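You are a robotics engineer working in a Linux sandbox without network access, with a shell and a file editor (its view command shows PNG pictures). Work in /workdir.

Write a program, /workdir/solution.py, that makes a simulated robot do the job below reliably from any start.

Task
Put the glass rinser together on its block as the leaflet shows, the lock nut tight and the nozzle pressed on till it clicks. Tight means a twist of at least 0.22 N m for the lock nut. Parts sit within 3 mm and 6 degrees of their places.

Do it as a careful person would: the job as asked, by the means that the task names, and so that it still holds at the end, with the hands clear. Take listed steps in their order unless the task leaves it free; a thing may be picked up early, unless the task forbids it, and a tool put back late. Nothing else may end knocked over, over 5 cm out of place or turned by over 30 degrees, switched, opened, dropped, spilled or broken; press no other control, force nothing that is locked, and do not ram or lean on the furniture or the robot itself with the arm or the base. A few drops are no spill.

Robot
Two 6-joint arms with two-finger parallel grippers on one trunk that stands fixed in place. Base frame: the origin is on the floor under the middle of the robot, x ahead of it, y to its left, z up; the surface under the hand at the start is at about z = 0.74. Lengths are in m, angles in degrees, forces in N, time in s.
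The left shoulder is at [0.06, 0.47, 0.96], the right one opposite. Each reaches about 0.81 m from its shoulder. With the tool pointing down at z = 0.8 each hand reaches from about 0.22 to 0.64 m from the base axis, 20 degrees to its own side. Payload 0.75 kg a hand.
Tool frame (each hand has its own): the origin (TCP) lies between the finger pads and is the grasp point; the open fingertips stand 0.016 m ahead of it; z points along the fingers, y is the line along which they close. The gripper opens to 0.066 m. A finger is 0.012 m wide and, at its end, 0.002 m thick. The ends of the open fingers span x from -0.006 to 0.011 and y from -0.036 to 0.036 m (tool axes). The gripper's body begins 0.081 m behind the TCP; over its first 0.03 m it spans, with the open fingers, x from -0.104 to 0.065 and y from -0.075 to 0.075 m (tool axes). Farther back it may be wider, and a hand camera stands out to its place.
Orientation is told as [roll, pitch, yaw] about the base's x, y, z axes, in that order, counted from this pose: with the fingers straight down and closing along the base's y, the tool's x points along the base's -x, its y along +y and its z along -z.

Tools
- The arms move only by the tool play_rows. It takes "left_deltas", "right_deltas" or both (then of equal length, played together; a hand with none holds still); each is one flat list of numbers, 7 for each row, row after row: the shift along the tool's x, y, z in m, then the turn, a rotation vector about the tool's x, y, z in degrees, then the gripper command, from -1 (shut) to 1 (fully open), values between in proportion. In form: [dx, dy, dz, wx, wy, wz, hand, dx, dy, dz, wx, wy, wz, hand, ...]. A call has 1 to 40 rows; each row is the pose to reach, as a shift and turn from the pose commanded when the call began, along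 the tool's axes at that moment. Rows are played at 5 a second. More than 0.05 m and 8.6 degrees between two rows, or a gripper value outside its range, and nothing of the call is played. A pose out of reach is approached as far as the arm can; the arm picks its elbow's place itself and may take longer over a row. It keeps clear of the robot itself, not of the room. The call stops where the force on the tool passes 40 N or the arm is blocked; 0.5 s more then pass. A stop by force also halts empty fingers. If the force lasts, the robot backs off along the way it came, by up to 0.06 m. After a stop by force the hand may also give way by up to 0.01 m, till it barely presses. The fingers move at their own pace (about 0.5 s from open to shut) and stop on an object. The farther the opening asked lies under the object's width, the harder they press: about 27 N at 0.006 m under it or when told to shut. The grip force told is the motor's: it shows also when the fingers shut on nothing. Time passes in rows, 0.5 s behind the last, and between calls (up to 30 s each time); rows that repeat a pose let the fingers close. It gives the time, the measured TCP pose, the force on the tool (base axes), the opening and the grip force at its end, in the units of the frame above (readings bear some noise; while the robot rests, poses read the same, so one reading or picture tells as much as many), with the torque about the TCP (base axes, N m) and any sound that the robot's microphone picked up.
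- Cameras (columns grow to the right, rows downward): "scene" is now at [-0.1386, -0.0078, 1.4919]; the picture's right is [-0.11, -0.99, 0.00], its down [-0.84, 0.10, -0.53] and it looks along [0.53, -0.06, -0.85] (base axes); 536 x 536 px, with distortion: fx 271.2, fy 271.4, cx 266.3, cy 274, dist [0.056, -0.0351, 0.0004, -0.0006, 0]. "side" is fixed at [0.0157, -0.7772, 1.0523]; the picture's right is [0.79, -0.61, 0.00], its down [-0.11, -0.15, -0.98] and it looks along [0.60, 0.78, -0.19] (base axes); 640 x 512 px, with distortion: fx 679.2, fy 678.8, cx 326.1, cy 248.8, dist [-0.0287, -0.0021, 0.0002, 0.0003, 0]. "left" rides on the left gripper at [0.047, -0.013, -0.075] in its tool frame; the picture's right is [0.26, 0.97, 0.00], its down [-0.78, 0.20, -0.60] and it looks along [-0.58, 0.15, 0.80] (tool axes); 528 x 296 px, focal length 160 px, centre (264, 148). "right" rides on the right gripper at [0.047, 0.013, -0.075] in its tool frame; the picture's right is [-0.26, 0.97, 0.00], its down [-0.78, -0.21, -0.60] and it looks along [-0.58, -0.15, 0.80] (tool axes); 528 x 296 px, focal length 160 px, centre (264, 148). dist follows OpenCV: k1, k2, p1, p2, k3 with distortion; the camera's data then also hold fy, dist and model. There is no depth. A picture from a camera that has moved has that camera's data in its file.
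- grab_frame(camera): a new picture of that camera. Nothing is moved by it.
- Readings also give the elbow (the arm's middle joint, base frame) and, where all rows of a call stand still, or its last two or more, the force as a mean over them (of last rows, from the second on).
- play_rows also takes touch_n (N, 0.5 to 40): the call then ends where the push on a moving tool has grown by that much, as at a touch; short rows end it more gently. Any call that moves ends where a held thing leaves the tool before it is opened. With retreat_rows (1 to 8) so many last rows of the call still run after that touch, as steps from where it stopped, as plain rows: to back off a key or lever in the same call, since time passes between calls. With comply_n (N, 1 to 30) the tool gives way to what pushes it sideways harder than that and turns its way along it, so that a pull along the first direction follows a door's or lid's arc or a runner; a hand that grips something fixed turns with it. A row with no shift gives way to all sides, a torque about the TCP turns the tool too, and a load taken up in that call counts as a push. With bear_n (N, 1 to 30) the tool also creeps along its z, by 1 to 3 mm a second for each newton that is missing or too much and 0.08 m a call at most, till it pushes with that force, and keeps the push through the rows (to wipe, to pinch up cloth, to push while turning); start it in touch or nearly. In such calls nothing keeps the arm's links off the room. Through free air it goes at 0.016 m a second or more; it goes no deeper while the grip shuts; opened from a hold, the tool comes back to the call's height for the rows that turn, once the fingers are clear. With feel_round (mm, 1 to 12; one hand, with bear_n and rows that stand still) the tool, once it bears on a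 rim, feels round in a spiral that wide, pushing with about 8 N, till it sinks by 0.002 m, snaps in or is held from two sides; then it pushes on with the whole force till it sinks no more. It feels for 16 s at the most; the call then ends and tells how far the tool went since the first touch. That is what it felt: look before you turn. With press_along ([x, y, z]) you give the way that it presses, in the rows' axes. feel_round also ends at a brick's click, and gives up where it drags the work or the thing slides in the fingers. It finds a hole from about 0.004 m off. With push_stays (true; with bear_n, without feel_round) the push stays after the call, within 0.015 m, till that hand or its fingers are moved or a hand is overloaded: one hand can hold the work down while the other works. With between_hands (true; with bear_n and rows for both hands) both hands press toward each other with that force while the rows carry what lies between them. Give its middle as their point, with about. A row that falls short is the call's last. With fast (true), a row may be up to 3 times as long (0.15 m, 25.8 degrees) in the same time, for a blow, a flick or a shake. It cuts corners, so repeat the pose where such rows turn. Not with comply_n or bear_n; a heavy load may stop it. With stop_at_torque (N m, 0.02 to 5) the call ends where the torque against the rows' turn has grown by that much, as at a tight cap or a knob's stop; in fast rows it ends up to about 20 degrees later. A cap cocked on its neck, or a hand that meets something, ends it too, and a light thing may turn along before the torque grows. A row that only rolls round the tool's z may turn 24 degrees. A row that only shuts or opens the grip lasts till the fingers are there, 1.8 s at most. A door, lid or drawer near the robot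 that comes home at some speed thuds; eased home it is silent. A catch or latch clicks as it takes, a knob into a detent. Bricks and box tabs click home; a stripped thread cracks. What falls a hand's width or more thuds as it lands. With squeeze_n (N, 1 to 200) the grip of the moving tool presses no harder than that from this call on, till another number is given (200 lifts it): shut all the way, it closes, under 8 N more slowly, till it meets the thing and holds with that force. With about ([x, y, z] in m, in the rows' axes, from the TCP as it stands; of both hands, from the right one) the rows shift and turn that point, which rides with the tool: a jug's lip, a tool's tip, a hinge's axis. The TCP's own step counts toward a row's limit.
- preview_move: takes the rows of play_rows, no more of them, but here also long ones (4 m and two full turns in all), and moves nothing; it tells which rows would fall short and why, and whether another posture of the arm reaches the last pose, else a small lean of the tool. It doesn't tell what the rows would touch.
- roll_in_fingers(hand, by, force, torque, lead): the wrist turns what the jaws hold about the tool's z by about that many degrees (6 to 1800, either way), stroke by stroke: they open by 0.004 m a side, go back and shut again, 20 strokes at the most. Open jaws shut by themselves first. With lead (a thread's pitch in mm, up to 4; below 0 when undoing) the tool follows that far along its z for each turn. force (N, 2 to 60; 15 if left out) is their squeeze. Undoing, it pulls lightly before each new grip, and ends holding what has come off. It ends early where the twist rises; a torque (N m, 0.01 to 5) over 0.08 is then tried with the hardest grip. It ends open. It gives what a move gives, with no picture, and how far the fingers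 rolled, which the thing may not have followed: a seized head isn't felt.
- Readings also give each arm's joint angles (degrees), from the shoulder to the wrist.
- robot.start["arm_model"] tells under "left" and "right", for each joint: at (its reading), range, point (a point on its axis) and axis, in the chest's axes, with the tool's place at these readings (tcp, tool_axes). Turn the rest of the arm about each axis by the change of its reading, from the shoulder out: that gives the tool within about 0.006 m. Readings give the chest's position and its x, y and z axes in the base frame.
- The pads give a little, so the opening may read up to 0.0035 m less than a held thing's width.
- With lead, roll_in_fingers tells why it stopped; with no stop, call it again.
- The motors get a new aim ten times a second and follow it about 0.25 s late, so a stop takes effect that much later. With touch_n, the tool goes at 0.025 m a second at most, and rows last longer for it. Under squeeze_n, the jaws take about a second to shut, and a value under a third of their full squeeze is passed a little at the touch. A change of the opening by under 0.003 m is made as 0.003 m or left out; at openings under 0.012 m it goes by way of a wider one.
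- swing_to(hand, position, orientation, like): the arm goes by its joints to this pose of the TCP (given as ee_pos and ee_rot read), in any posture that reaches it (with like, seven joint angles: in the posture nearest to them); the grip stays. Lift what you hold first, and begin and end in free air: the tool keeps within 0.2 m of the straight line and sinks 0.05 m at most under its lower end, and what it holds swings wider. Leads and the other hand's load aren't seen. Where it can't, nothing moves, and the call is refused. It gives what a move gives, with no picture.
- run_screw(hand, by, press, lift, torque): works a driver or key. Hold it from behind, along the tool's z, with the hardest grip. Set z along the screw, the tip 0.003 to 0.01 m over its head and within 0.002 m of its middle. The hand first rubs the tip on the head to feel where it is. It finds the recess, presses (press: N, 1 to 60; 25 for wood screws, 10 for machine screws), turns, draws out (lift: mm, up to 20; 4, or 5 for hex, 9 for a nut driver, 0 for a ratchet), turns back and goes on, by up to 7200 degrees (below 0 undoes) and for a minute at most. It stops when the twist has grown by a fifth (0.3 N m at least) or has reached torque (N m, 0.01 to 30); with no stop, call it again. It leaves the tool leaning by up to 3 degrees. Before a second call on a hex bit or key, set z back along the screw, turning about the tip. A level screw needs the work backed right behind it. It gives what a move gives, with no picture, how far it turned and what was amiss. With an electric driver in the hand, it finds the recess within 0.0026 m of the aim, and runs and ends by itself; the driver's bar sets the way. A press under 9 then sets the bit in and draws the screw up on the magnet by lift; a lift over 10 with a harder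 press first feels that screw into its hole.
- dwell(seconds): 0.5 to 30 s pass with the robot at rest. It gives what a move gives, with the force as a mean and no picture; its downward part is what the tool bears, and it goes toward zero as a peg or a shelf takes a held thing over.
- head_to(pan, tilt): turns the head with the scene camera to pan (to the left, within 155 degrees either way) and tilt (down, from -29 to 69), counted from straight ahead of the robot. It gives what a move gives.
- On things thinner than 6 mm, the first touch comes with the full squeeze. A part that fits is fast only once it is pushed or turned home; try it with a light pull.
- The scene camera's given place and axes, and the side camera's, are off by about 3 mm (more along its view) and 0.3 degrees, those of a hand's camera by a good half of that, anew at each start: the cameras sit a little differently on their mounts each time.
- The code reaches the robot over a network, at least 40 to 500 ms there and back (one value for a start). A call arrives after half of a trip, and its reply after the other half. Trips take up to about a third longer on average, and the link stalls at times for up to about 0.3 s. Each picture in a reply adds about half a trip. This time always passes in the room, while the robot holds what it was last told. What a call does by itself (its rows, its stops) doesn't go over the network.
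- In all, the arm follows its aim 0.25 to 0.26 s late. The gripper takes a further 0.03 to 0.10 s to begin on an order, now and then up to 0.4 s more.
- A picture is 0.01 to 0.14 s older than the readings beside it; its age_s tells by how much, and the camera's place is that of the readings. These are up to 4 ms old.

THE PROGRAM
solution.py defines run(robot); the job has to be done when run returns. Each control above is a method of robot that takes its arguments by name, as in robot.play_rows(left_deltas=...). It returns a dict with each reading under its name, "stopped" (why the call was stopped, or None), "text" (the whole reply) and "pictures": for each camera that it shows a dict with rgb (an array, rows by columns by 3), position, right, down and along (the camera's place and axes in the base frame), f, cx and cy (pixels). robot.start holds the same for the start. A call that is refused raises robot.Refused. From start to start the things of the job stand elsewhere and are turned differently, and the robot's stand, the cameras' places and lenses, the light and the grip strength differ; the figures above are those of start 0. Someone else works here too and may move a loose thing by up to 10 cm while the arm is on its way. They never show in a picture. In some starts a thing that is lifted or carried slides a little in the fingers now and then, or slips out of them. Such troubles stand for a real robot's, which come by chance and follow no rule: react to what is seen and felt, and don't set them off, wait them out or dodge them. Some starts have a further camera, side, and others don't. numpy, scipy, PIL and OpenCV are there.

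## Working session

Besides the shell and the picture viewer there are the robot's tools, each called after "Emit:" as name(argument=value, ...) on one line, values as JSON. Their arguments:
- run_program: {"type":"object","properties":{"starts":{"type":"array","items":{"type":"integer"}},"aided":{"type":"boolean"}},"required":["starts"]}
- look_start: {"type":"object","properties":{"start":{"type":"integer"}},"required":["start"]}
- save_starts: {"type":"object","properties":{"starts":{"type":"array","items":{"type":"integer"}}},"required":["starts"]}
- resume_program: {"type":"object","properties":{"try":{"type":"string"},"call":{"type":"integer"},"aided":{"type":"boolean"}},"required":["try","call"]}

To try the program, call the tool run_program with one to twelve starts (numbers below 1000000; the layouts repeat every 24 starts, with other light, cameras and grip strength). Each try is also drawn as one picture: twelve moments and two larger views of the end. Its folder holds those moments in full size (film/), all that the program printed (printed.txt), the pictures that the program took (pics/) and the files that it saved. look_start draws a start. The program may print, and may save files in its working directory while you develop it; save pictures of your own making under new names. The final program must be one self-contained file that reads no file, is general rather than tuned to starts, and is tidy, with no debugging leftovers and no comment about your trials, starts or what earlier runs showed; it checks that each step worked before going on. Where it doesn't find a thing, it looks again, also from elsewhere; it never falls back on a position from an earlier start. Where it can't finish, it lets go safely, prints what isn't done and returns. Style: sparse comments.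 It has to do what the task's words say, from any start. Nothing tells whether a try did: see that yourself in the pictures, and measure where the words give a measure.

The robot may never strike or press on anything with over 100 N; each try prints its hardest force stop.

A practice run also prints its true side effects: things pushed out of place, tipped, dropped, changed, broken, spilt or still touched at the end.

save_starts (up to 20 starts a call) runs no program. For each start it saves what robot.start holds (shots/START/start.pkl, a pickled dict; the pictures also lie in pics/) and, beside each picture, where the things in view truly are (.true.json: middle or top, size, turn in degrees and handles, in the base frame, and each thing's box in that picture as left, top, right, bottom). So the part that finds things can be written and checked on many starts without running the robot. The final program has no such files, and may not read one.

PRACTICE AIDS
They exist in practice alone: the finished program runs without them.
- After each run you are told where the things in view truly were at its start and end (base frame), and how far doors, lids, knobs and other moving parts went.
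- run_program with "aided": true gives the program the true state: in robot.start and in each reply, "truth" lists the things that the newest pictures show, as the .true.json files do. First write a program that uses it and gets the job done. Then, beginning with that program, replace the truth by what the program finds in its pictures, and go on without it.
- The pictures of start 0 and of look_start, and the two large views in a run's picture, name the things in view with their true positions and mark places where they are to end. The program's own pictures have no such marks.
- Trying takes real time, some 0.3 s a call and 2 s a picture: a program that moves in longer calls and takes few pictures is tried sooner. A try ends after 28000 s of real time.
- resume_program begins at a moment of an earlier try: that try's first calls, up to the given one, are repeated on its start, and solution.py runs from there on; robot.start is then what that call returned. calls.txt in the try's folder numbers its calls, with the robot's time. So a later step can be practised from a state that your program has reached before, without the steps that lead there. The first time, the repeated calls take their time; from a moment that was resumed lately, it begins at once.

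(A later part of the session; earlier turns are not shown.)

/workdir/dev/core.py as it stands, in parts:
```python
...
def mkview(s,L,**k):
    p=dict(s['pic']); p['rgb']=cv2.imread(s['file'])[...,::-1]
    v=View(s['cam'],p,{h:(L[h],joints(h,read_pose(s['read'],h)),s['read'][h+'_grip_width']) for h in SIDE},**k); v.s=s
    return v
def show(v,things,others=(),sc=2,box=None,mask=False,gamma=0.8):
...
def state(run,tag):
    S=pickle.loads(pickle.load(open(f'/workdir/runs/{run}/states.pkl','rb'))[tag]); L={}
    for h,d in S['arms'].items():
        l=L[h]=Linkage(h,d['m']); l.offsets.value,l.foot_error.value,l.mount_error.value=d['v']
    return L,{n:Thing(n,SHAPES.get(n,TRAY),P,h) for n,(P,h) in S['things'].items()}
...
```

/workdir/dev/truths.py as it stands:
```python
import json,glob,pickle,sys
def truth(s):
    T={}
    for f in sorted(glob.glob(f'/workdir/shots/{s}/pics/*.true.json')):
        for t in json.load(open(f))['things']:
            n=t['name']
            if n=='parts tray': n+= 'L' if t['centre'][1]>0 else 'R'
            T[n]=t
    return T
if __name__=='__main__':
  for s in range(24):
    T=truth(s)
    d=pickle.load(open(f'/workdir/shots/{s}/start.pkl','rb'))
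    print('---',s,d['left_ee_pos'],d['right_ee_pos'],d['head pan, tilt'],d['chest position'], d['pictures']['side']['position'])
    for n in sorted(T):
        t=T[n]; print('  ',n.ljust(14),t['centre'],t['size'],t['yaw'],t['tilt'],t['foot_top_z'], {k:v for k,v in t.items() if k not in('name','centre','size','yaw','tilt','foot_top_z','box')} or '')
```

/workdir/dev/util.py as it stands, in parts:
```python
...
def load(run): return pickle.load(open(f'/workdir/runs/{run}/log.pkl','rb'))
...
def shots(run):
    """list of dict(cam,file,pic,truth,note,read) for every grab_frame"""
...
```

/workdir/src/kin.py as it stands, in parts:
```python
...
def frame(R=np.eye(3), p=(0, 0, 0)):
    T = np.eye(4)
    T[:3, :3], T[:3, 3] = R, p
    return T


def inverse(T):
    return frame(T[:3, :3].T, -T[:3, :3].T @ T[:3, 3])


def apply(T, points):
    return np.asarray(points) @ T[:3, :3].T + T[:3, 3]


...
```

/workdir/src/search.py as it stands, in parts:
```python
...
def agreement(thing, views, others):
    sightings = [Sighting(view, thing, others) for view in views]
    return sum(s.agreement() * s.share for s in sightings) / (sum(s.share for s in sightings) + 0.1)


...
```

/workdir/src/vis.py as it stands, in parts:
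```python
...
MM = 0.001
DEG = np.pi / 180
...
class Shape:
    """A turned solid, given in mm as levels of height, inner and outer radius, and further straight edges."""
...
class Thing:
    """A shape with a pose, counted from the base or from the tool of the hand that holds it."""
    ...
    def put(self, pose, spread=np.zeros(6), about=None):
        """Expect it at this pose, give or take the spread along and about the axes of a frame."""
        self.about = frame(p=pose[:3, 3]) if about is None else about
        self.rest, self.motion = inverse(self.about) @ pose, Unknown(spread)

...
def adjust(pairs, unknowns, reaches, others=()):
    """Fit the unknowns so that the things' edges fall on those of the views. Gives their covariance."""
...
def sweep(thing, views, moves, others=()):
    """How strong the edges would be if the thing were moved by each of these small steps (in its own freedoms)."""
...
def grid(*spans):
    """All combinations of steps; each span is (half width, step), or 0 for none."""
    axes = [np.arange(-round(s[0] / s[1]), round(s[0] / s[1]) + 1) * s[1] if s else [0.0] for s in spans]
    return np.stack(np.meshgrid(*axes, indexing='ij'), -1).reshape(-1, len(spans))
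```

View /workdir/start0/pics/000_scene.png

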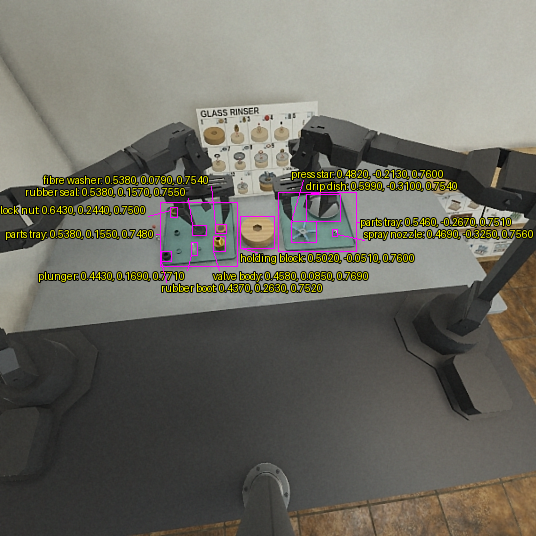

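```bash
cd /workdir/runs; for s in 87 92 91; do echo == $s; awk '/^STATE seal /{p=1} /^STATE dish/{p=0} p' 040_start$s/dev.txt | grep -vE "search|NOT found|stack " | cut -c1-170 | head -30; done
```

```text
== 87
STATE seal 207 t 435
  found seal at [538 157 755] err [ 3.9 -2.4  0.1] tilt 0/0 74,78 29,62 9,21
  hold cost 0.9943 clear, slant, lean, q5, opening, pad 5.343 0 0 -33.14 62 [0.  0.  1.5]
  over seal 0.6635 at [538 157 755] err [ 4.3 -2.7  0.1] tilt 0/0
    settle [-0.2  1.5 -0.4] trim [0.5 0.2 0.8]
    settle [-2.4  1.5 -1.4] trim [ 1.7 -0.6  1.5]
    settle [0.5 0.5 0.9] trim [ 1.5 -0.8  1. ]
  at seal 0.5455 at [538 157 755] err [ 3.9 -2.3  0.1] tilt 0/0
  grip 49.6 6.9
  in hand [ 0.2 -0.1 -0.2  1.8  0.3 -0. ] 0.5669 at [539 155 782] err [ 4.5 -2.6 -0.5] tilt 2/2
STATE seal_held 222 t 468.3
  in hand [ 0.  -0.1  0.7 -0.  -2.3 -0. ] 0.5309 at [338   1 872] err [ 3.2 -1.3  0. ] tilt 2/1
  in hand [-0.2  0.   0.4  0.4 -0.5 -0. ] 0.5777 at [339   0 830] err [ 3.5 -1.5 -0. ] tilt 1/2
    settle [-0.2 -1.7 -3.9] trim [1.6 0.1 2.5]
    settle [ 1.8 -0.6  1. ] trim [0.7 0.4 2. ]
    settle [-0.2 -1.   2. ] trim [0.8 0.9 1. ]
    settle [-0.6  0.3  1.4] trim [1.1 0.7 0.3]
    settle [-0.9 -0.7 -1.5] trim [1.5 1.1 1. ]
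    settle [ 2.  -0.4  1.3] trim [0.5 1.3 0.4]
    settle [-0.9  0.3 -2.5] trim [1.  1.1 1.7]
    settle [-0.2  0.8 -0.6] trim [1.1 0.7 2. ]
  in hand [ 0.1  0.   0.9  0.5 -0.2 -0. ] 0.4878 at [340   3 816] err [ 3.5 -1.6 -0.5] tilt 1/3
  in hand [-0.  -0.   1.3  0.2 -1.3  0. ] 0.5142 at [340   3 816] err [ 3.5 -1.6 -0.9] tilt 1/3
  down 5 short 2.493 [ 0.8 -0.8  3. ] [-1.1, 2.2, 3.1]
  in hand [-0.1  0.2 -0.3 -0.2 -1.9 -0. ] 0.1953 at [340   2 811] err [ 3.7 -2.3 -0.7] tilt 2/25
  in hand [ 2.5 -0.2 -1.5  1.5 21.4 -0. ] 0.3131 at [340   2 811] err [ 2.6 -0.7  0.1] tilt 21/25
  down 16 short 8.251 [ 0.8 -2.3  7. ] [0.2, -0.5, 7.0]
  SEATED? seal [35.4 24.1 31.2 39.1 31.4 37.9 35.1 34.3] high 10.21 at [340   2 812] err [ 3.8 -1.7 -3.8] tilt 9/25
MISHAP the seal is not in its place
  SEATED? seal [26.2 18.2 22.8 31.3 30.1 36.  35.8 35.1] high 15.95 at [340   2 812] err [ 3.8 -2.4  1.9] tilt 5/25
== 92
STATE seal 296 t 602.3
  found seal at [538 207 755] err [-0.4  2.8  0.4] tilt 0/0 86,78 32,60 11,20
  hold cost 1.24 clear, slant, lean, q5, opening, pad 5.088 0 0 41.34 62 [-0.   0.   1.5]
  over seal 0.7567 at [538 207 755] err [-0.2  2.9  0.4] tilt 0/0
    settle [-0.7  2.2  1.2] trim [ 1.2 -0.7 -0.4]
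    settle [ 0.5 -0.3 -1. ] trim [ 1.  -0.6  0.1]
  at seal 0.6298 at [538 207 755] err [1.  1.7 0.4] tilt 0/0
  grip 49.4 6.8
  in hand [ 1.2  0.  -0.7  1.2 -1.   0. ] 0.5891 at [538 205 784] err [0.1 2.1 0.6] tilt 2/4
STATE seal_held 310 t 636.8
  in hand [ 0.2 -0.2  0.4  1.5  2.1 -0. ] 0.6699 at [341  -3 875] err [1.4 0.7 0.1] tilt 2/3
  in hand [ 0.2 -0.3  0.4  1.9  2.6  0. ] 0.658 at [342  -4 828] err [1.1 0.9 0.8] tilt 1/1
    settle [-1.4 -0.8 -3.7] trim [ 1.7 -0.2  1.6]
    settle [2.  0.6 2.3] trim [ 0.7 -0.5  0.5]
    settle [ 1.  -0.2  1.5] trim [ 0.2 -0.4 -0.3]
    settle [ 1.5 -0.4  1.5] trim [-0.5 -0.2 -1.1]
    settle [-1.8  0.1 -3.5] trim [ 0.4 -0.3  0.4]
    settle [-0.2 -0.8  2. ] trim [ 0.5  0.1 -0.6]
    settle [ 1.4 -0.7  0. ] trim [-0.2  0.5 -0.6]
    settle [ 0.6 -1.2 -0.6] trim [-0.5  1.1 -0.3]
  in hand [ 0.8 -0.2  0.6  1.9 10.9 -0. ] 0.5556 at [342  -3 816] err [1.8 0.9 0.1] tilt 8/8
  down 5 short 3.16 [-0.6 -1.5  3.4] [0.4, 0.6, 4.7]
  in hand [ 0.  -0.3  0.2 -0.2 -5.8 -0. ] 0.2579 at [343  -2 812] err [ 1.5  0.8 -0.7] tilt 18/26
  in hand [ -1.1   0.3   1.8   0.2 -12.9   0. ] 0.3553 at [343  -2 812] err [ 2.5  0.6 -2.4] tilt 25/26
  down 16 short 9.423 [ 0.8 -1.   9. ] [2.8, -3.8, 4.7]
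  SEATED? seal [35.4 29.1 31.9 33.9 36.3 38.  37.9 38.1] high 19.99 at [343  -2 812] err [ 1.6 -0.5  6. ] tilt 2/25
MISHAP the seal is not in its place
  SEATED? seal [30.9 29.4 28.8 36.4 38.3 38.7 38.  35.3] high 16.49 at [343  -2 812] err [ 1.6 -0.3  2.5] tilt 2/25
wall 1056 sim 951.3
== 91
STATE seal 182 t 419.6
  found seal at [538 257 755] err [-1.6  3.7  0.3] tilt 0/0 91,83 38,63 18,21
  hold cost 0.7198 clear, slant, lean, q5, opening, pad 4.92 0 0 -23.67 62 [0.  0.  1.5]
  over seal 0.8092 at [538 257 755] err [-1.4  3.5  0.3] tilt 0/0
    settle [-2.   0.3 -1.4] trim [ 0.5 -0.3  0.3]
    settle [ 0.2 -1.1 -0.5] trim [0.4 0.2 0.5]
    settle [ 0.3 -0.2  0.4] trim [0.3 0.3 0.3]
  at seal 0.8014 at [538 257 755] err [-1.2  3.7  0.3] tilt 0/0
  grip 49.7 3.2
  in hand [ 0.1 -0.1 -0.4  1.4  0.4  0. ] 0.6795 at [539 255 783] err [-0.9  3.7 -0.1] tilt 2/2
STATE seal_held 197 t 455.5
  in hand [-0.2  0.   0.3  0.2 -0.4 -0. ] 0.6795 at [346   7 873] err [-0.7  2.1  0.2] tilt 0/1
  in hand [-0.2  0.   0.4  0.1 -0.6 -0. ] 0.6346 at [346   7 829] err [-0.4  1.5  0.4] tilt 0/1
    settle [-0.  -0.4  0. ] trim [0.3 0.5 0.3]
  in hand [ 0.1 -0.2  1.2 -0.6 -2.2  0. ] 0.5532 at [345   6 816] err [-0.6  2.6 -1. ] tilt 2/2
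  down 5 short 2 [ 0.1 -1.2  2.7] [-0.7, 0.4, 4.4]
  in hand [ 0.3  0.4  1.3 -0.1  2.5 -0. ] 0.3499 at [345   6 812] err [ 1.1  1.7 -3.1] tilt 4/23
  in hand [ 3.  -0.2 -1.2 -0.4 17.6  0. ] 0.4967 at [345   6 812] err [-0.6  3.2 -1. ] tilt 19/23
  down 16 short 6.944 [ 0.9 -2.2  7.2] [-5.1, 5.8, 5.3]
  SEATED? seal [30.2 28.2 33.8 44.4 43.8 45.1 46.5 43.9] high 18.57 at [345   7 812] err [0.2 1.  4.6] tilt 4/23
MISHAP the seal is not in its place
  SEATED? seal [25.6 22.9 35.5 43.2 44.3 42.8 43.5 42.4] high 13.82 at [345   7 812] err [-0.1  1.5 -0.2] tilt 10/23
  hold cost 1.833 clear, slant, lean, q5, opening, pad 10.38 6.431 4 1.259 62 [ 0.  -0.   1.5]
  over seal 0.4607 at [345   7 812] err [ 0.2  1.4 -0.2] tilt 10/23
    settle [ 1.  -0.1  1.4] trim [-0.5  0.1 -0.7]
    settle [-0.4 -0.4 -0.7] trim [-0.3  0.3 -0.4]
  at seal 0.3998 at [345   7 812] err [ 0.4  1.  -0.2] tilt 10/23
  grip 49.7 4.6
  in hand [ 1.3  0.   0.7 -0.3  5.4  0. ] 0.5194 at [347   4 840] err [-0.7  2.8 -1.2] tilt 15/22
STATE seal_held+ 226 t 504.4
```

```bash
cd /workdir/runs; grep -n "'seal'" ../bak/028/grasp.py; ls | cut -c1-3 | uniq -c | awk '$1>2' | tr '\n' ' '; echo; cat ../dev/downs.py; for r in 022 024 026 028 040; do for d in ${r}_start*; do [ -f $d/dev.txt ] && echo -n "${d#0} " && awk '/^STATE seal_held /{p=1} /^STATE dish|MISHAP/{p=0} p' $d/dev.txt | grep -E "down|SEATED" | sed -E 's/  down ([0-9]+) short ([-0-9.]{3}).*/d\1:\2/; s/.*at \[ *[0-9]+ +[-0-9]+ +([0-9]+)\].*tilt [0-9]+\/([0-9]+)/-> \1 t\2/' | tr '\n' ' '; echo; done; done | grep -- '->'
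```

```text
11:         'seal': Part('left', 50, 1.5, 5, 'body', 76, 16, 56),
      4 005       8 007       3 008       3 011       3 012      12 024       3 025      12 028      12 040 
import re,glob,sys,numpy as np
num=lambda s:[float(x) for x in re.findall(r'-?\d+\.?\d*(?:e-?\d+)?',s)]
rows={}
for f in sorted(glob.glob('/workdir/runs/%s_*/dev.txt'%sys.argv[1])):
    part=None;first=True
    for l in open(f):
        if l.startswith('STATE'): part=l.split()[1].rstrip('+').replace('_held',''); first=True; n=0
        if l.startswith('    settle'): last=num(l.split('trim')[0]); n+=1
        if l.startswith('  down') and first:
            first=False; v=num(l); b=np.radians(59 if part in('dish','star','nozzle') else -59); r=v[2]*np.cos(b)+v[3]*np.sin(b); t=-v[2]*np.sin(b)+v[3]*np.cos(b)
            rows.setdefault(part,[]).append((v[1],last[0],last[1],r,t,n))
for p,R in rows.items():
    R=np.array(R); c=R[:,0]>3
    print(p,len(R),'settles %.1f'%R[:,5].mean(),'in: short %.1f+-%.1f'%(R[~c,0].mean(),R[~c,0].std()),'miss',R[~c,3:5].mean(0).round(1),R[~c,3:5].std(0).round(1),'caught',c.sum(),' '.join('(%.1f,%.1f>%.1f,%.1f)'%tuple(r[1:5]) for r in R[c][:12]))
28_start72 d4:2.7   down 16 short 8 [ 1.7 -1.6  8.1] [2.6, -5.4, 3.4] -> 812 t23 
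28_start73 d4:0.1 d16:0.7 -> 798 t0 
28_start74 d4:0.1 d16:0.0 -> 798 t0 
28_start75 d4:0.6 d16:1.4 -> 798 t0 
28_start77 d4:0.6 d16:-0. -> 798 t0 
28_start79 d4:0.9 d16:2.6 -> 798 t0 
28_start80 d4:0.1 d16:0.7 -> 798 t0 
28_start81 d4:0.6 d16:2.1 -> 798 t0 
28_start82 d4:1.2 d16:0.1 -> 798 t0 
40_start85 d5:1.1 d16:-0. -> 798 t0 
40_start86 d5:0.3 d16:1.0 -> 798 t0 
40_start87 d5:2.4 d16:8.2 -> 812 t25 
40_start88 d5:-0. d16:-0. -> 798 t0 
40_start89 d5:1.0 d16:-1. -> 798 t0 
40_start90 d5:1.0 d16:-0. -> 798 t0 
40_start91   down 5 short 2 [ 0.1 -1.2  2.7] [-0.7, 0.4, 4.4] d16:6.9 -> 812 t23 
40_start92 d5:3.1 d16:9.4 -> 812 t25 
40_start93 d5:-0. d16:0.4 -> 798 t0 
40_start94 d5:-0. d16:1.5 -> 798 t0 
```

```bash
cd /workdir/dev; cat > seqs.py <<'E'
import re,glob,sys
rows={}
for r in sys.argv[1:]:
  for f in sorted(glob.glob('/workdir/runs/%s_*/dev.txt'%r)):
    part=None; cur=None
    for l in open(f):
        if l.startswith('STATE'): part=l.split()[1].rstrip('+').replace('_held',''); cur=None
        if l.startswith('  down'):
            if cur is None: cur=[f.split('start')[1].split('/')[0]+':']; rows.setdefault(part,[]).append(cur)
            cur.append('%.0f'%(10*float(l.split()[3]))+',')
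        if l.startswith('CAUGHT'): cur[-1]=cur[-1][:-1]+'X'
        if l.startswith('MISHAP') and cur: cur.append('!')
for p,R in rows.items(): print(p,' '.join(''.join(c).rstrip(',') for c in R))
E
python3 seqs.py 040; cd ../runs;  for s in 92 94; do echo == $s; awk '/^STATE body_held /{p=1} /^STATE ball/{p=0} p' 040_start$s/dev.txt | grep -B2 -E "down|STATE" | grep -vE "^--" | cut -c1-130 | head -24; done
```

```text
body 85:4,10 86:10,9 87:17,78X27,85X22,23 88:19,5 89:-2,-9 90:3,1 91:27,86X-3,16 92:30,95X37X24,88X30,92X37X35X36X! 92:-1,17 93:4,6 94:37X32,85X35X31,89X30,72X25,1 95:403X381X417X406X413X424X409X! 95:473X488X490X474X483X493X476X! 95:39X41X156X163X175X165X170X! 95:233X252X239X263X257X265X270X!
ball 85:-4 86:2 87:1 88:-0 89:-1 90:-5 91:10 92:6 93:3 94:1
spring 85:-15 86:-3 87:-5 88:14 89:18 90:-8 91:-22 92:2 93:25 94:4
plunger 85:9,18 86:10,14 87:12,2 88:3,6 89:50X9,-9 90:69X12,13 91:9,15 92:31,20 93:8,14 94:1,-3,!
seal 85:11,-3 86:3,11 87:25,83,! 88:-7,-1 89:11,-10 90:10,-6 91:20,69,! 91:15,83,! 91:23,92,! 92:32,94,! 93:-2,4 94:-9,16
dish 85:8,-8 86:3,-3 88:13,10 89:34,2 90:27,93X30,14 91:29,20 93:50X53X54X51X56X53X45X! 93:52X59X58X30,2 94:8,-16
washer 85:13 86:12 88:-3 89:18 90:13 91:7 93:7 94:5
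nut 85:27 86:32 88:28 89:14 90:23 91:20 94:23
boot 85:-11,16 86:-6,22 88:0,12 89:4,14 91:-3,1 94:-7,12
star 85:2,-16 86:29,24 88:-40,6 89:-0,-23 91:-24,8 94:25,6
nozzle 85:18 86:20 88:21 89:29 91:18 94:16
== 92
STATE body_held 85 t 245.4
    settle [ 0.1  1.1 -0. ] trim [ 1.8 -0.4  0.3]
  in hand [ 0.1  0.  -0.4  0.1 -0.9  0. ] 0.7192 at [342  -1 803] err [2.1 0.2 1. ] tilt 0/1 yawerr -4
  down 4 short 3.046 [ 0.1 -0.5  3.2] [1.1, -1.3, 8.3]
  in hand [ 0.6  0.  -1.  -0.   5.   0. ] 0.6638 at [343  -2 804] err [1.9 0.4 0.4] tilt 5/6 yawerr -4
  down 10 short 9.488 [ 2.2 -2.4  8.8] [-1.3, 0.8, 10.4]
    settle [ 0.7 -0.3 -0.5] trim [2.  0.3 1.5]
  in hand [ 0.7  0.2 -1.  -0.1  9.4  0. ] 0.6576 at [342  -2 804] err [1.6 1.  0.7] tilt 3/4 yawerr -4
  down 4 short 3.733 [ 0.7 -1.9  3.7] [1.6, -1.1, 4.9]
    settle [-0.4 -0.1 -2.4] trim [1.3 1.4 2. ]
  in hand [ 0.6  0.1 -0.8  0.2  9.8  0. ] 0.6963 at [342  -1 803] err [2.2 0.2 0.4] tilt 1/0 yawerr -5
  down 4 short 2.355 [ 0.6 -1.   2.4] [-0.1, 2.4, 3.3]
  in hand [ 0.7  0.2 -0.9 -0.3 11.6  0. ] 0.6842 at [343  -2 804] err [ 2.1  0.6 -0.3] tilt 2/2 yawerr -5
  down 10 short 8.75 [ 1.7 -2.3  8.7] [-6.4, 9.9, 9.0]
    settle [ 0.4 -0.4  0.3] trim [ 2.1 -0.4  1.8]
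  in hand [-0.  -0.   0.   0.1 -0.1 -0. ] 0.7365 at [343  -1 804] err [1.5 0.4 0. ] tilt 0/0 yawerr -5
  down 4 short 3.007 [-0.2 -0.6  3. ] [-0.9, 1.8, 6.1]
  in hand [ 0.2  0.  -0.2 -0.2  1.7  0. ] 0.6589 at [343  -2 804] err [1.9 1.1 0.2] tilt 1/2 yawerr -5
  down 10 short 9.185 [ 0.6 -1.4  9. ] [-2.8, 5.6, 9.5]
    settle [-0.   0.  -1.2] trim [1.7 0.8 3.1]
  in hand [ 0.3  0.  -0.1 -0.1  2.1  0. ] 0.6703 at [342  -2 804] err [1.9 1.1 0.7] tilt 0/0 yawerr -5
  down 4 short 3.738 [ 0.6 -0.1  3.8] [-1.3, 1.7, 4.4]
    settle [-0.2 -0.2 -0.1] trim [1.6 0.5 2.2]
  in hand [ 0.1  0.  -0.  -0.1  2.1  0. ] 0.6602 at [342  -1 804] err [1.8 0.7 0.5] tilt 0/0 yawerr -4
== 94
STATE body_held 87 t 240
    settle [ 0.6 -0.2  1.5] trim [3.8 0.9 2.7]
  in hand [-0.1  0.3  0.  -0.8  0.7  0. ] 0.6755 at [341   9 804] err [ 5.  -0.6  0.7] tilt 2/2 yawerr -3
  down 4 short 3.673 [ 1.4 -1.9  3.9] [0.3, 0.9, 3.1]
    settle [0.1 0.4 1. ] trim [ 1.4 -1.   2.2]
  in hand [-0.1  0.3 -0.  -0.9  0.5  0. ] 0.6571 at [339  11 804] err [ 5.8 -1.   0.2] tilt 0/0 yawerr -3
  down 4 short 3.161 [ 0.3 -0.9  3.2] [2.5, -0.2, 3.4]
  in hand [-0.1  0.3 -0.2 -1.   1.1  0. ] 0.7106 at [340  11 803] err [ 5.6 -0.8  0.5] tilt 1/1 yawerr -3
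  down 10 short 8.507 [ 1.2 -0.7  8.4] [-0.1, 2.3, 9.7]
    settle [ 2.1 -1.4 -0.2] trim [ 2.1 -0.1  2.8]
  in hand [-0.   0.2 -0.2 -0.8  1.2 -0. ] 0.6672 at [339  10 804] err [ 5.6 -1.6  0.5] tilt 0/0 yawerr -3
  down 4 short 3.533 [ 0.1 -2.3  3.5] [1.9, 0.0, 3.8]
    settle [ 0.6  0.2 -0.6] trim [0.9 0.8 1. ]
  in hand [-0.   0.2 -0.2 -0.9  1.3  0. ] 0.6594 at [340  11 803] err [ 6.  -1.6  1.1] tilt 0/1 yawerr -4
  down 4 short 3.08 [ 0.5 -1.1  3. ] [-0.5, 1.0, 5.4]
  in hand [ 0.1  0.3 -0.3 -1.   3.5  0. ] 0.6792 at [340  10 803] err [ 6.1 -0.7  0.9] tilt 2/2 yawerr -4
  down 10 short 8.889 [ 1.  -1.5  8.8] [-1.2, 4.2, 10.7]
    settle [ 0.   0.2 -0.2] trim [ 1.5 -0.8  1. ]
  in hand [ 0.2  0.2 -0.4 -0.5  5.7  0. ] 0.7033 at [339  10 804] err [ 6.1 -1.1  0. ] tilt 0/0 yawerr -4
  down 4 short 3.026 [ 0.7 -0.6  3.1] [0.8, 1.9, 4.4]
  in hand [ 0.4  0.3 -0.7 -0.7 11.3 -0. ] 0.6922 at [341  10 802] err [ 6.2 -1.1  0.1] tilt 5/6 yawerr -4
  down 10 short 7.205 [ 4.1 -1.5  6.9] [-4.1, 6.8, 6.1]
    settle [ 0.1 -0.5  0.5] trim [0.9 1.4 0.9]
  in hand [ 0.4  0.2 -0.7 -0.9 12.8 -0. ] 0.6781 at [339  12 803] err [ 5.4 -1.7  0.5] tilt 0/1 yawerr -4
```

```bash
cd /workdir/runs; for s in 93; do echo == $s; awk '/^STATE dish /{p=1} /^STATE washer/{p=0} p' 040_start$s/dev.txt | grep -vE "settle|CAUGHT|down" | cut -c1-130 | awk 'NR<16 || /stack|STATE|MISHAP|SEATED/ || NR%4==0'; done; echo; for d in 040_start* 028_start*; do echo -n "${d#0}: "; grep -m1 "stack block" $d/dev.txt | sed 's/.*yawerr//' | tr '\n' ' '; awk '/^STATE body /{p=1} /^STATE ball|MISHAP/{p=0} p' $d/dev.txt | grep -E "at body|in hand" | sed 's/.*yawerr//' | head -4 | tr '\n' ' '; echo -n " | "; done
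```

```text
== 93
STATE dish 219 t 458.6
  stack block 0.5531 at [347   1 760] err [-2.4  0.2  1. ] tilt 0/0 yawerr 0
  stack body 0.5247 at [347   0 791] err [-1.7  1.9  0. ] tilt 0/0 yawerr -2
  stack plunger 0.674 at [346   1 827] err [-1.6  2.4  0. ] tilt 3/3
  stack seal 0.8865 at [347   1 798] err [-2.2  1.4  0. ] tilt 0/0
  found dish at [ 592 -272  754] err [-1.   2.3  0.9] tilt 0/0 72,49
  hold cost 0.1315 clear, slant, lean, q5, opening, pad 5.691 0 0 4.385 16 [ 10.8 -61.3  10. ]
  over dish 0.5151 at [ 592 -272  754] err [-1.1  2.3  0.9] tilt 0/0
  at dish 0.4042 at [ 592 -272  754] err [-0.7  2.7  0.9] tilt 0/0
  grip 2.6 27.3
  in hand [ 0.5  1.   0.5  4.8  3.  -0. ] 0.2712 at [ 588 -276  771] err [ 2.3  5.9 -0.2] tilt 6/4
  in hand [ 2.7 -0.2  8.6  0.6  0.3 -0. ] 0.3675 at [ 588 -276  771] err [ 0.4  4.5 -3.7] tilt 1/4
STATE dish_held 239 t 504
  in hand [ 2.6 -0.5  0.   0.5 -2.6 -0. ] 0.3224 at [346  -5 875] err [-2.8  4.2 -0.6] tilt 3/3
  in hand [ 1.1  0.4 13.7 -5.7 -3.2 -0. ] 0.4002 at [346  -5 875] err [-2.9  6.3 -7.2] tilt 7/3
  in hand [ 0.5  0.1  0.   0.1 -1.8 -0. ] 0.3148 at [349  -4 834] err [-1.5  6.9  0.8] tilt 1/1
  in hand [ 0.9  0.4 -0.8  0.2 -2.  -0. ] 0.3392 at [347  -3 830] err [-1.9  5.9  0.5] tilt 2/1
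  in hand [ 0.3  0.2 -0.3  0.6 -1.5 -0. ] 0.4012 at [346  -3 827] err [-0.9  6.  -0.4] tilt 2/1
  in hand [ 0.9  0.4 -0.6  0.1 -2.  -0. ] 0.352 at [347  -3 829] err [-2.   6.4  1. ] tilt 1/1
  in hand [ 2.7 -0.4 -0.4  0.5 -2.8 -0. ] 0.3806 at [347  -4 828] err [-2.5  4.9 -0.5] tilt 2/1
  in hand [ 1.4 -0.6 -0.4 -1.  -2.3 -0. ] 0.3665 at [347  -3 826] err [-1.2  4.8  0.9] tilt 1/0
  in hand [ 2.9 -0.2 -0.3  0.5 -3.  -0. ] 0.388 at [348  -3 828] err [-3.1  4.7  0.1] tilt 2/1
  in hand [ 2.7 -0.4 -0.2  0.3 -2.9 -0. ] 0.3856 at [347  -2 829] err [-2.4  4.   0.5] tilt 3/3
MISHAP the dish catches on the body
  stack block 0.8324 at [347   1 760] err [-3.5  1.5  1. ] tilt 0/0 yawerr 0
  stack body 0.453 at [347   1 791] err [-2.2  1.   0. ] tilt 0/0 yawerr -1
  stack plunger 0.3863 at [345   1 827] err [-2.5  1.1  0. ] tilt 3/4
  stack seal 0.7707 at [347   1 798] err [-2.5  1.7  0. ] tilt 0/0
STATE dish_held+ 304 t 625.7
  in hand [ 2.6 -0.6 -0.   0.5 -2.5 -0. ] 0.3391 at [349  -3 874] err [-2.4  3.9  0.2] tilt 1/0
  in hand [ 1.   0.4 -0.9 -0.8 -2.1 -0. ] 0.3608 at [349  -4 825] err [-3.1  5.8  1.2] tilt 2/3
  in hand [ 1.4  0.4 -1.6 -0.8 -2.1 -0. ] 0.3919 at [347  -4 826] err [-2.1  5.7  0.9] tilt 1/2
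  in hand [ 1.1  0.3 -1.3 -0.7 -2.1 -0. ] 0.3608 at [347  -4 826] err [-2.2  5.9  0.8] tilt 1/2
  in hand [ 3.2 -0.2  0.4 -0.2 -3.3 -0. ] 0.4694 at [348   0 824] err [-3.9  3.6 -0. ] tilt 1/1
  SEATED? dish [76.  50.4 33.9 32.4 23.5 27.5] high -0.01422 at [347   0 810] err [-1.7  2.  -0. ] tilt 1/0
  stack body 0.5302 at [347   0 791] err [-1.3  1.8  0. ] tilt 0/0 yawerr -1
  stack plunger 0.519 at [346   1 827] err [-2.3  1.8  0. ] tilt 4/3
  stack dish 0.7357 at [347   0 810] err [-1.5  2.   0. ] tilt 0/0

40_start84:  1  1  | 40_start85:  -1  1  1  1  1  | 40_start86:  -2  -2  -2  -2  -2  | 40_start87:  0  -3  -3  -3  -4  | 40_start88:  1  0  1  1  1  | 40_start89:  0  -1  -1  -0  -1  | 40_start90:  0  -2  -3  -3  -2  | 40_start91:  -0  1  2  2  2  | 40_start92:  -0  | 40_start93:  -1  -1  -2  -2  -2  | 40_start94:  -1  -0  -2  -2  -2  | 40_start95:  -2  -1  -2  | 28_start72:  0  -3  -3  -5  -5  | 28_start73:  -1  2  1  1  1  | 28_start74:  1  -0  0  0  0  | 28_start75:  1  2  2  2  2  | 28_start76:  -2  -2  -2  -2  -2  | 28_start77:  2  1  4  4  4  | 28_start78:  -0  -0  -0  -0  0  | 28_start79:  -0  -1  -3  -2  -2  | 28_start80:  -1  -1  -2  -1  -2  | 28_start81:  0  1  0  -0  0  | 28_start82:  0  1  1  1  1  | 28_start83:  1  1  -0  0  -0  | 
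```

```bash
cd /workdir/dev; cat crops.py; sed -n 6,60p core.py; cd ../runs; for d in 040_start*; do echo -n "${d#0}: "; awk '/^STATE dish /{p=1} /^STATE washer|MISHAP/{p=0} p' $d/dev.txt | grep -E "at dish|in hand" | sed -E 's/.* ([0-9]\.[0-9]{1,2})[0-9]* at .*err (\[.*\]).*/\1\2/' | tr -s ' ' | head -4 | tr '\n' ' '; echo; done
```

```text
# crops.py run part first_call last_call [radius_px] [max] : crops round the true place of a part
from core import *
run,part,a,b=sys.argv[1],sys.argv[2],int(sys.argv[3]),int(sys.argv[4]); r=int(sys.argv[5]) if len(sys.argv)>5 else 40; mx=int(sys.argv[6]) if len(sys.argv)>6 else 12
st=pickle.load(open(f'/workdir/runs/{run}/states.pkl','rb')); L,_=state(run,list(st)[-1]); ims=[]; T=None
for s in shots(run):
    for k,v in s['truth'].items():
        if NAMES.get(k)==part: T=v
    if a<=s['call']<=b and T:
        v=mkview(s,L); c=v.project(np.array(T['centre']))
        if -r<c[0]<v.rgb.shape[1]+r and -r<c[1]<v.rgb.shape[0]+r: ims.append(label(crop(cv2.imread(s['file']),c,r,200),str(s['call'])))
if len(ims)>mx: ims=[ims[int(i)] for i in np.linspace(0,len(ims)-1,mx)]
montage(ims,min(6,len(ims)))
    out={}
    for h in SIDE:
        am=start['arm_model'][h]; T=frame(np.array(am['tool_axes']).T,np.array(am['tcp'])+[0,0,.96]); M=inverse(T)@camT(start['pictures'][h])
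        M[:3,:3]=Rotation.from_matrix(M[:3,:3]).as_matrix(); out[h]=Linkage(h,M)
    return out
def mkview(s,L,**k):
    p=dict(s['pic']); p['rgb']=cv2.imread(s['file'])[...,::-1]
    v=View(s['cam'],p,{h:(L[h],joints(h,read_pose(s['read'],h)),s['read'][h+'_grip_width']) for h in SIDE},**k); v.s=s
    return v
def show(v,things,others=(),sc=2,box=None,mask=False,gamma=0.8):
    im=(255*(v.rgb[...,::-1]/255)**gamma).astype(np.uint8)
    if mask: im[v.clear==0]//=2; im[v.clear==0,2]+=50
    x0,y0=0,0
    if box is not None:
        c,r=box; x0,y0=int(c[0]-r),int(c[1]-r); im=cv2.warpAffine(im,np.float32([[1,0,-x0],[0,1,-y0]]),(2*r,2*r))
    im=cv2.resize(im,None,fx=sc,fy=sc,interpolation=cv2.INTER_CUBIC)
    for t in things:
        s=Sighting(v,t,others)
        if len(s.uv)<1: continue
        s.match(1.5)
        for u,w,m in zip((s.uv-[x0,y0]+.5)*sc-.5,s.weight,s.miss):
            cv2.circle(im,tuple((u*8).round().astype(int)),7,(255,0,0) if w==0 else (0,255,0) if abs(m)<.4 else (0,0,255),-1,cv2.LINE_AA,3)
    return im
def tpose(t): return frame(rot_z(np.radians(t['yaw'])),[*t['centre'][:2],t['foot_top_z'][0]])
def state(run,tag):
    S=pickle.loads(pickle.load(open(f'/workdir/runs/{run}/states.pkl','rb'))[tag]); L={}
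    for h,d in S['arms'].items():
        l=L[h]=Linkage(h,d['m']); l.offsets.value,l.foot_error.value,l.mount_error.value=d['v']
    return L,{n:Thing(n,SHAPES.get(n,TRAY),P,h) for n,(P,h) in S['things'].items()}
def truepose(n,t):
    if n[:4]=='tray': return frame(rot_z(np.radians(t['yaw']+90)),[*t['centre'][:2],.74])
    if t['tilt']>60 and n!='ball': return None
    return tpose(t)@frame(p=[-.0045*(n=='star'),0,0])
def survey(run):
    S=shots(run); L=linkages(load(run)[0][2]); TT={}
    for s in S: TT.update({NAMES.get(k,'leaflet'):v for k,v in s['truth'].items()})
    return L,[mkview(s,L,**(dict(slack=(3*MM,.3*DEG)) if s['cam']=='scene' else {})) for s in S],TT
def truecal(L,V,TT):
    T={n:Thing(n,SHAPES.get(n,TRAY),truepose(n,t)) for n,t in TT.items() if n!='leaflet' and truepose(n,t) is not None}
    for t in T.values(): t.put(t.pose,[.5*MM,.5*MM,0,0,0,.5*DEG])
    for h,l in L.items():
        vs=[v for v in V if v.name==h]
        adjust([(v,fingers_of(v)) for v in vs],[l.mount_error],(14,10,7,5,3,2,1.2))
        for v in vs: v.clear=v.uncovered()
        adjust([(v,T[n]) for v in vs for n in ('trayL','trayR','block')],[l.offsets,l.foot_error],(24,24,16,16,12,8,6,4),T.values())
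    big=[T[n] for n in ('trayL','trayR','block','seal','washer','nut','dish','body','boot')]
    adjust([(v,t) for v in V for t in big],[u for l in L.values() for u in (l.offsets,l.foot_error)]+[t.motion for t in big]+[v.slack for v in V if v.name=='scene'],(6,4,3,2,1.5,1.2),T.values())
    return T
np.set_printoptions(legacy='1.25')
def calibrated(run):
    L,V,TT=survey(run); C,P=pickle.load(open(f'/workdir/runs/{run}/cal2.pkl','rb')); B=Bench()
    for h,l in L.items(): l.offsets.value,l.foot_error.value,l.mount_error.value=C[h]
    for v in V: v.clear=v.uncovered()
    for n,p in P.items(): B.things[n]=Thing(n,SHAPES.get(n,LEAFLET if n=='leaflet' else TRAY),p)
    return L,V,TT,B
40_start84: 
40_start85: 0.56[-2.2 -3.2 1. ] 0.46[-1.3 -2.3 -0.9] 0.44[-0.2 -0.8 -4.8] 0.63[-1.3 -1.7 0.3] 
40_start86: 0.54[ 0.9 -2.3 0.5] 0.56[ 1.6 -2. -0.7] 0.65[ 1.3 -1.5 0.7] 0.67[ 1.3 -2.1 0.6] 
40_start87: 
40_start88: 0.44[1.2 4.2 1.3] 0.31[ 1.7 4.8 -1.3] 0.43[ 2.2 4.6 -3.3] 0.50[0.4 3.3 1.2] 
40_start89: 0.58[ 0.7 3.6 -0.1] 0.48[ 1.6 4.8 -1.5] 0.37[ 2.9 5.3 -2.6] 0.50[-1.4 2.1 -1. ] 
40_start90: 0.48[-2.2 2.3 0.5] 0.48[-2. 2.8 -1.2] 0.41[-0.4 4. -3.4] 0.45[-3.4 2.3 0.3] 
40_start91: 0.57[ 1.4 3.8 -0.2] 0.38[ 2.7 5.1 -2.1] 0.43[ 3.4 4.9 -3.4] 0.48[-0.1 4.8 -0.7] 
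40_start92: 
40_start93: 0.40[-0.7 2.7 0.9] 0.27[ 2.3 5.9 -0.2] 0.36[ 0.4 4.5 -3.7] 0.32[-2.8 4.2 -0.6] 
40_start94: 0.54[ 6.2 -0.7 0.3] 0.43[ 5.8 -0.2 -0.8] 0.48[ 6.7 1.4 -5.7] 0.60[ 4.8 -1.7 0.4] 
40_start95: 
```

```bash
cd /workdir/dev; cat > dishv.py <<'E'
from core import *
ims=[]
for run in ('040_start93','040_start90'):
    L,T=state(run,'dish_held'); S=[s for s in shots(run) if s['cam']=='right']
    c=pickle.loads(pickle.load(open(f'/workdir/runs/{run}/states.pkl','rb'))['dish_held'])['call']
    S=[s for s in S if s['call']>=c]
    for s in (S[0],S[2]):
        v=mkview(s,L); im=show(v,[T['dish']],sc=2)
        raw=show(v,[],sc=2)
        ims+= [raw[:, 400:1056],im[:,400:1056]] if run.endswith('93') else []
cv2.imwrite('m.png',np.vstack([np.hstack(ims[:2]),np.hstack(ims[2:4])]))
E
python3 dishv.py
```

```text
(no output)
```

View /workdir/dev/m.png

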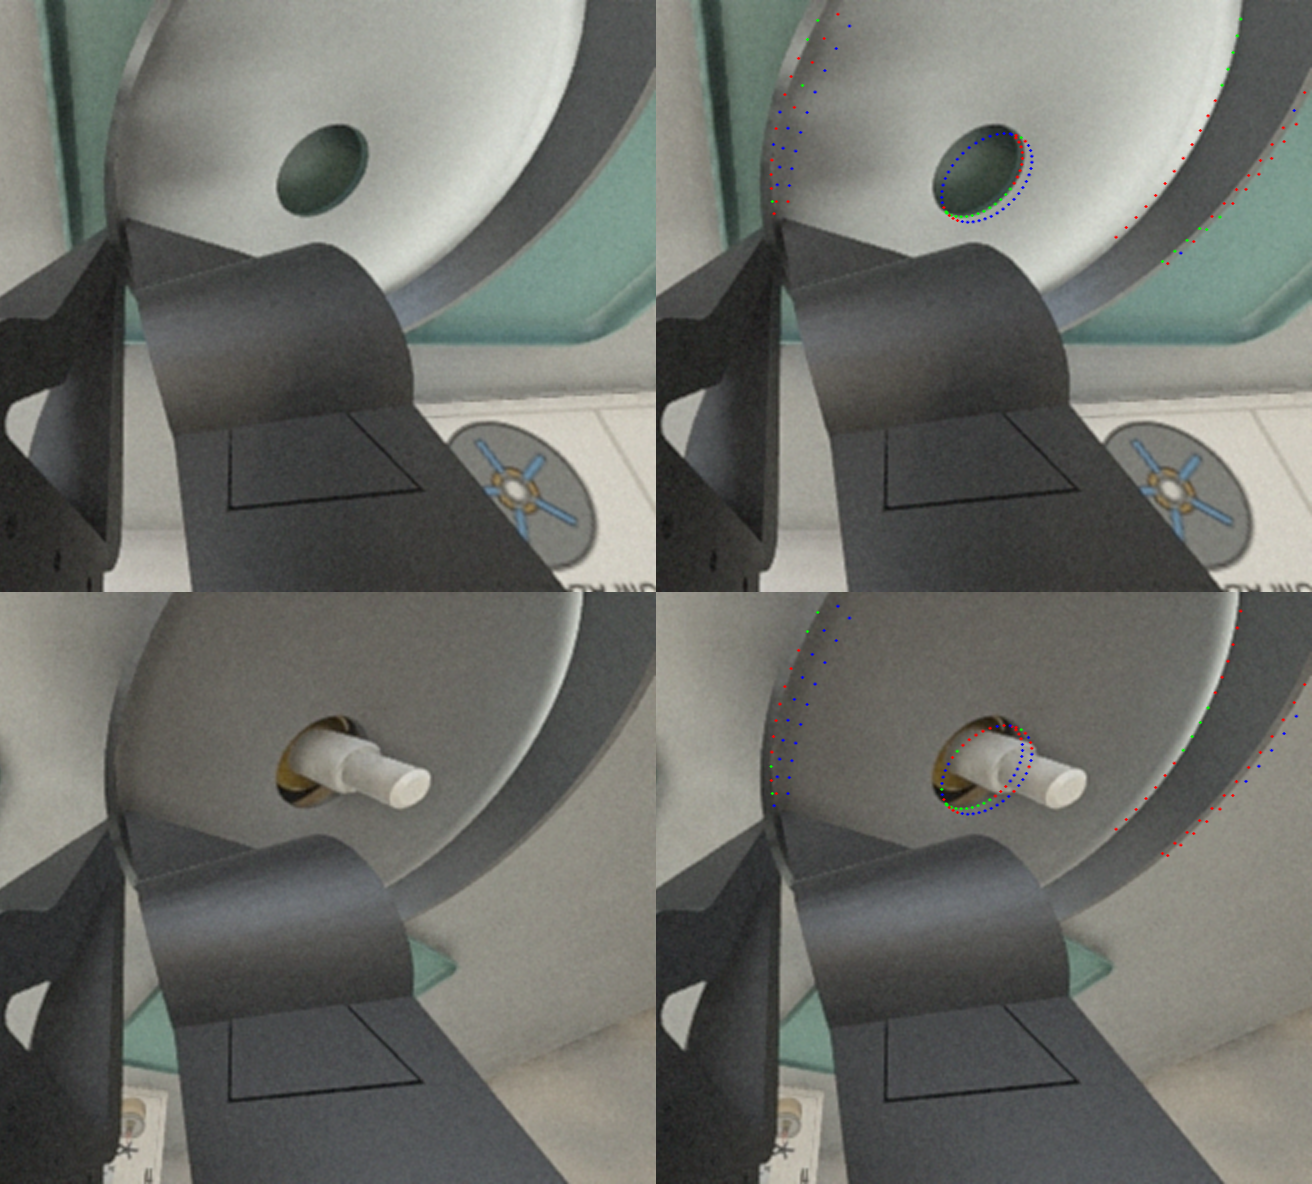

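```bash
cd /workdir/dev; cat > dishf.py <<'E'
from core import *
PAD=np.array([1,0,12.6])*MM
for d in sorted(glob.glob('/workdir/runs/040_*')+glob.glob('/workdir/runs/028_*')):
    run=os.path.basename(d); st=pickle.load(open(d+'/states.pkl','rb'))
    if 'dish_held' not in st: continue
    L,T=state(run,'dish_held'); c=pickle.loads(st['dish_held'])['call']
    S=[s for s in shots(run) if s['cam']=='right' and s['call']>=c]; t=T['dish']; P0=t.pose; out=run[9:]
    for s in S[:3]:
        v=mkview(s,L); a0=agreement(t,[v],[]) if s is S[0] else 0
        t.put(P0,[3*MM,2*MM,2*MM,4*DEG,3*DEG,0],frame(p=P0[:3,3]))
        moves=grid((6*MM,.6*MM),(4*MM,.6*MM),(4*MM,2*MM),(4*DEG,DEG),(4*DEG,2*DEG),0)
        t.motion.value=moves[sweep(t,[v],moves).argmax()]
        adjust([(v,t)],[t.motion],(3,2,1.5,1.2))
        out+=' | %.2f>%.2f %s %s %s'%(a0,agreement(t,[v],[]),(t.motion.value[:3]*1e3).round(1),(apply(inverse(t.pose),PAD)*1e3).round(1)[2],round(np.hypot(*apply(inverse(t.pose),PAD)[:2])*1e3,1))
        if s is S[0]: P0=t.pose
    print(out)
E
python3 dishf.py
```

```text
72 | 0.37>0.51 [ 0.6 -1.1  0. ] 11.9 60.9 | 0.00>0.52 [-0. -0.  0.] 11.7 60.9 | 0.00>0.56 [ 0.8 -0.8 -1.1] 9.0 60.4
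73 | 0.50>0.48 [-0.4  0.3  0.5] 13.1 61.0 | 0.00>0.47 [ 0.5 -0.5 -1.2] 10.7 60.7 | 0.00>0.59 [ 0.8 -1.  -1.1] 9.6 60.3
74 | 0.51>0.58 [ 0.8 -1.1 -1.2] 11.9 60.6 | 0.00>0.57 [0.  0.1 0.7] 12.8 60.7 | 0.00>0.65 [ 0.2 -0.4 -0.4] 10.7 60.3
75 | 0.54>0.55 [1.2 0.9 0.6] 22.4 63.3 | 0.00>0.45 [ 0.7 -2.5 -0.6] 23.8 60.1 | 0.00>0.52 [ 1.6 -3.1 -4.7] 15.5 61.0
77 | 0.45>0.55 [ 0.9 -1.2 -1.5] 9.1 60.3 | 0.00>0.57 [-0.2  0.4  0.1] 10.0 60.6 | 0.00>0.55 [-0.   0.   0.4] 9.5 60.3
79 | 0.46>0.54 [ 1.  -1.4 -2.5] 8.3 60.6 | 0.00>0.52 [-0.3  0.8  1.3] 11.5 61.1 | 0.00>0.64 [ 0.3 -0.2 -0.1] 7.9 60.4
80 | 0.40>0.50 [ 0.3 -0.4 -0.5] 12.1 61.2 | 0.00>0.37 [-1.1  0.3  1.2] 14.5 61.3 | 0.00>0.48 [-0.4  0.3  0.5] 12.8 61.4
81 | 0.46>0.60 [ 0.7 -0.9 -0.7] 10.8 60.5 | 0.00>0.63 [ 0.9 -0.5  4. ] 12.5 60.8 | 0.00>0.65 [ 0.7 -0.6  4.7] 14.0 60.6
82 | 0.52>0.51 [ 0.4 -0.6 -0.7] 11.8 60.8 | 0.00>0.56 [ 0.9 -0.6 -1.3] 8.5 60.4 | 0.00>0.63 [ 0.8 -0.8 -1.4] 8.4 60.2
85 | 0.46>0.58 [ 1.  -1.1 -1. ] 11.5 60.5 | 0.00>0.59 [-0.6  0.4  0.7] 12.9 60.8 | 0.00>0.64 [ 0.1 -0.2  0. ] 11.2 60.3
86 | 0.56>0.57 [ 0.2 -0.2 -0.4] 11.0 61.1 | 0.00>0.51 [-0.2  0.6  0.8] 13.0 61.5 | 0.00>0.66 [ 0.1 -0.3 -0.1] 10.3 61.0
88 | 0.32>0.50 [ 0.6 -1.  -0.1] 12.5 60.6 | 0.00>0.52 [-0.3  0.7  0.8] 14.8 61.0 | 0.00>0.48 [-0.6  0.5  1.1] 15.3 60.8
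89 | 0.48>0.54 [ 0.9 -1.2 -1.4] 10.8 60.5 | 0.00>0.46 [-1.1  0.3  1.2] 12.9 60.8 | 0.00>0.66 [ 0.2 -0.2 -0.2] 10.1 60.4
90 | 0.49>0.58 [ 0.7 -0.7 -1. ] 9.9 60.4 | 0.00>0.45 [-0.3  0.6  0.5] 11.3 60.9 | 0.00>0.61 [ 0.1 -0.3 -0.2] 8.9 60.2
91 | 0.39>0.42 [-0.6  0.   1.4] 16.4 61.8 | 0.00>0.40 [ 1.2 -0.2  1.8] 20.2 61.0 | 0.00>0.49 [ 1.4 -0.9 -1.5] 14.3 60.9
93 | 0.27>0.56 [ 2.4 -2.1  0.5] 12.8 60.7 | 0.00>0.46 [ 0.4 -0.1 -0.6] 11.0 60.8 | 0.00>0.48 [-0.   0.   0.3] 12.9 60.8
94 | 0.44>0.59 [ 0.5 -0.8 -0.4] 10.0 60.5 | 0.00>0.61 [ 0.3 -0.  -0.2] 9.1 60.5 | 0.00>0.66 [ 0.2 -0.2 -0.2] 9.2 60.3
```

```bash
cd /workdir/dev; cat > dishd.py <<'E'
from core import *
PAD=np.array([1,0,12.6])*MM; C=[]
for d in sorted(glob.glob('/workdir/runs/040_*')+glob.glob('/workdir/runs/028_*')):
    run=os.path.basename(d); st=pickle.load(open(d+'/states.pkl','rb'))
    if 'dish_held' not in st or run.endswith('75'): continue
    L,T=state(run,'dish_held'); c=pickle.loads(st['dish_held'])['call']
    S=[s for s in shots(run) if s['cam']=='right' and s['call']>=c]; t=T['dish']; P0=t.pose
    v=mkview(S[0],L); t.put(P0,[3*MM,2*MM,2*MM,4*DEG,3*DEG,0],frame(p=P0[:3,3]))
    moves=grid((4*MM,.6*MM),(3*MM,.6*MM),(4*MM,2*MM),(4*DEG,DEG),(4*DEG,2*DEG),0)
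    t.motion.value=moves[sweep(t,[v],moves).argmax()]; adjust([(v,t)],[t.motion],(3,2,1.5,1.2)); C.append((v,t.pose))
    size=[x for s in S for k,x in s['truth'].items() if 'dish' in k][0]
print(size)
def score(p):
    h,ri,ro,f,H=p; sh=Shape([(0,h,ro),(f,h,ro),(f,ri,ro),(H,ri,ro)],faint=[(1,1),(2,1)]); out=[]
    for v,P in C:
        t=Thing('dish',sh,P,'right'); t.put(P,[3*MM,2*MM,2*MM,4*DEG,3*DEG,0]); adjust([(v,t)],[t.motion],(2,1.5,1.2)); q=apply(inverse(t.pose),PAD)*1e3
        out.append((agreement(t,[v],[]),np.hypot(*q[:2]),q[2]))
    return np.mean(out,0)
p=np.array([13,60.8,63.6,4,20]); b=score(p); print(b)
for it in range(3):
    for k in (0,1,2):
        for d in (-.3,.3):
            while True:
                q=p.copy(); q[k]+=d; s=score(q)
                if s[0]>b[0]: p,b=q,s
                else: break
print(p,b)
E
python3 dishd.py
```

```text
{'name': 'drip dish', 'centre': [0.595, -0.222, 0.775], 'size': [0.127, 0.127, 0.02], 'yaw': -92.0, 'tilt': 4, 'foot_top_z': [0.76, 0.791]}
[ 0.5412 60.7247 11.4559]
[13.  60.5 63.3  4.  20. ] [ 0.5452 60.5069 11.0476]
```

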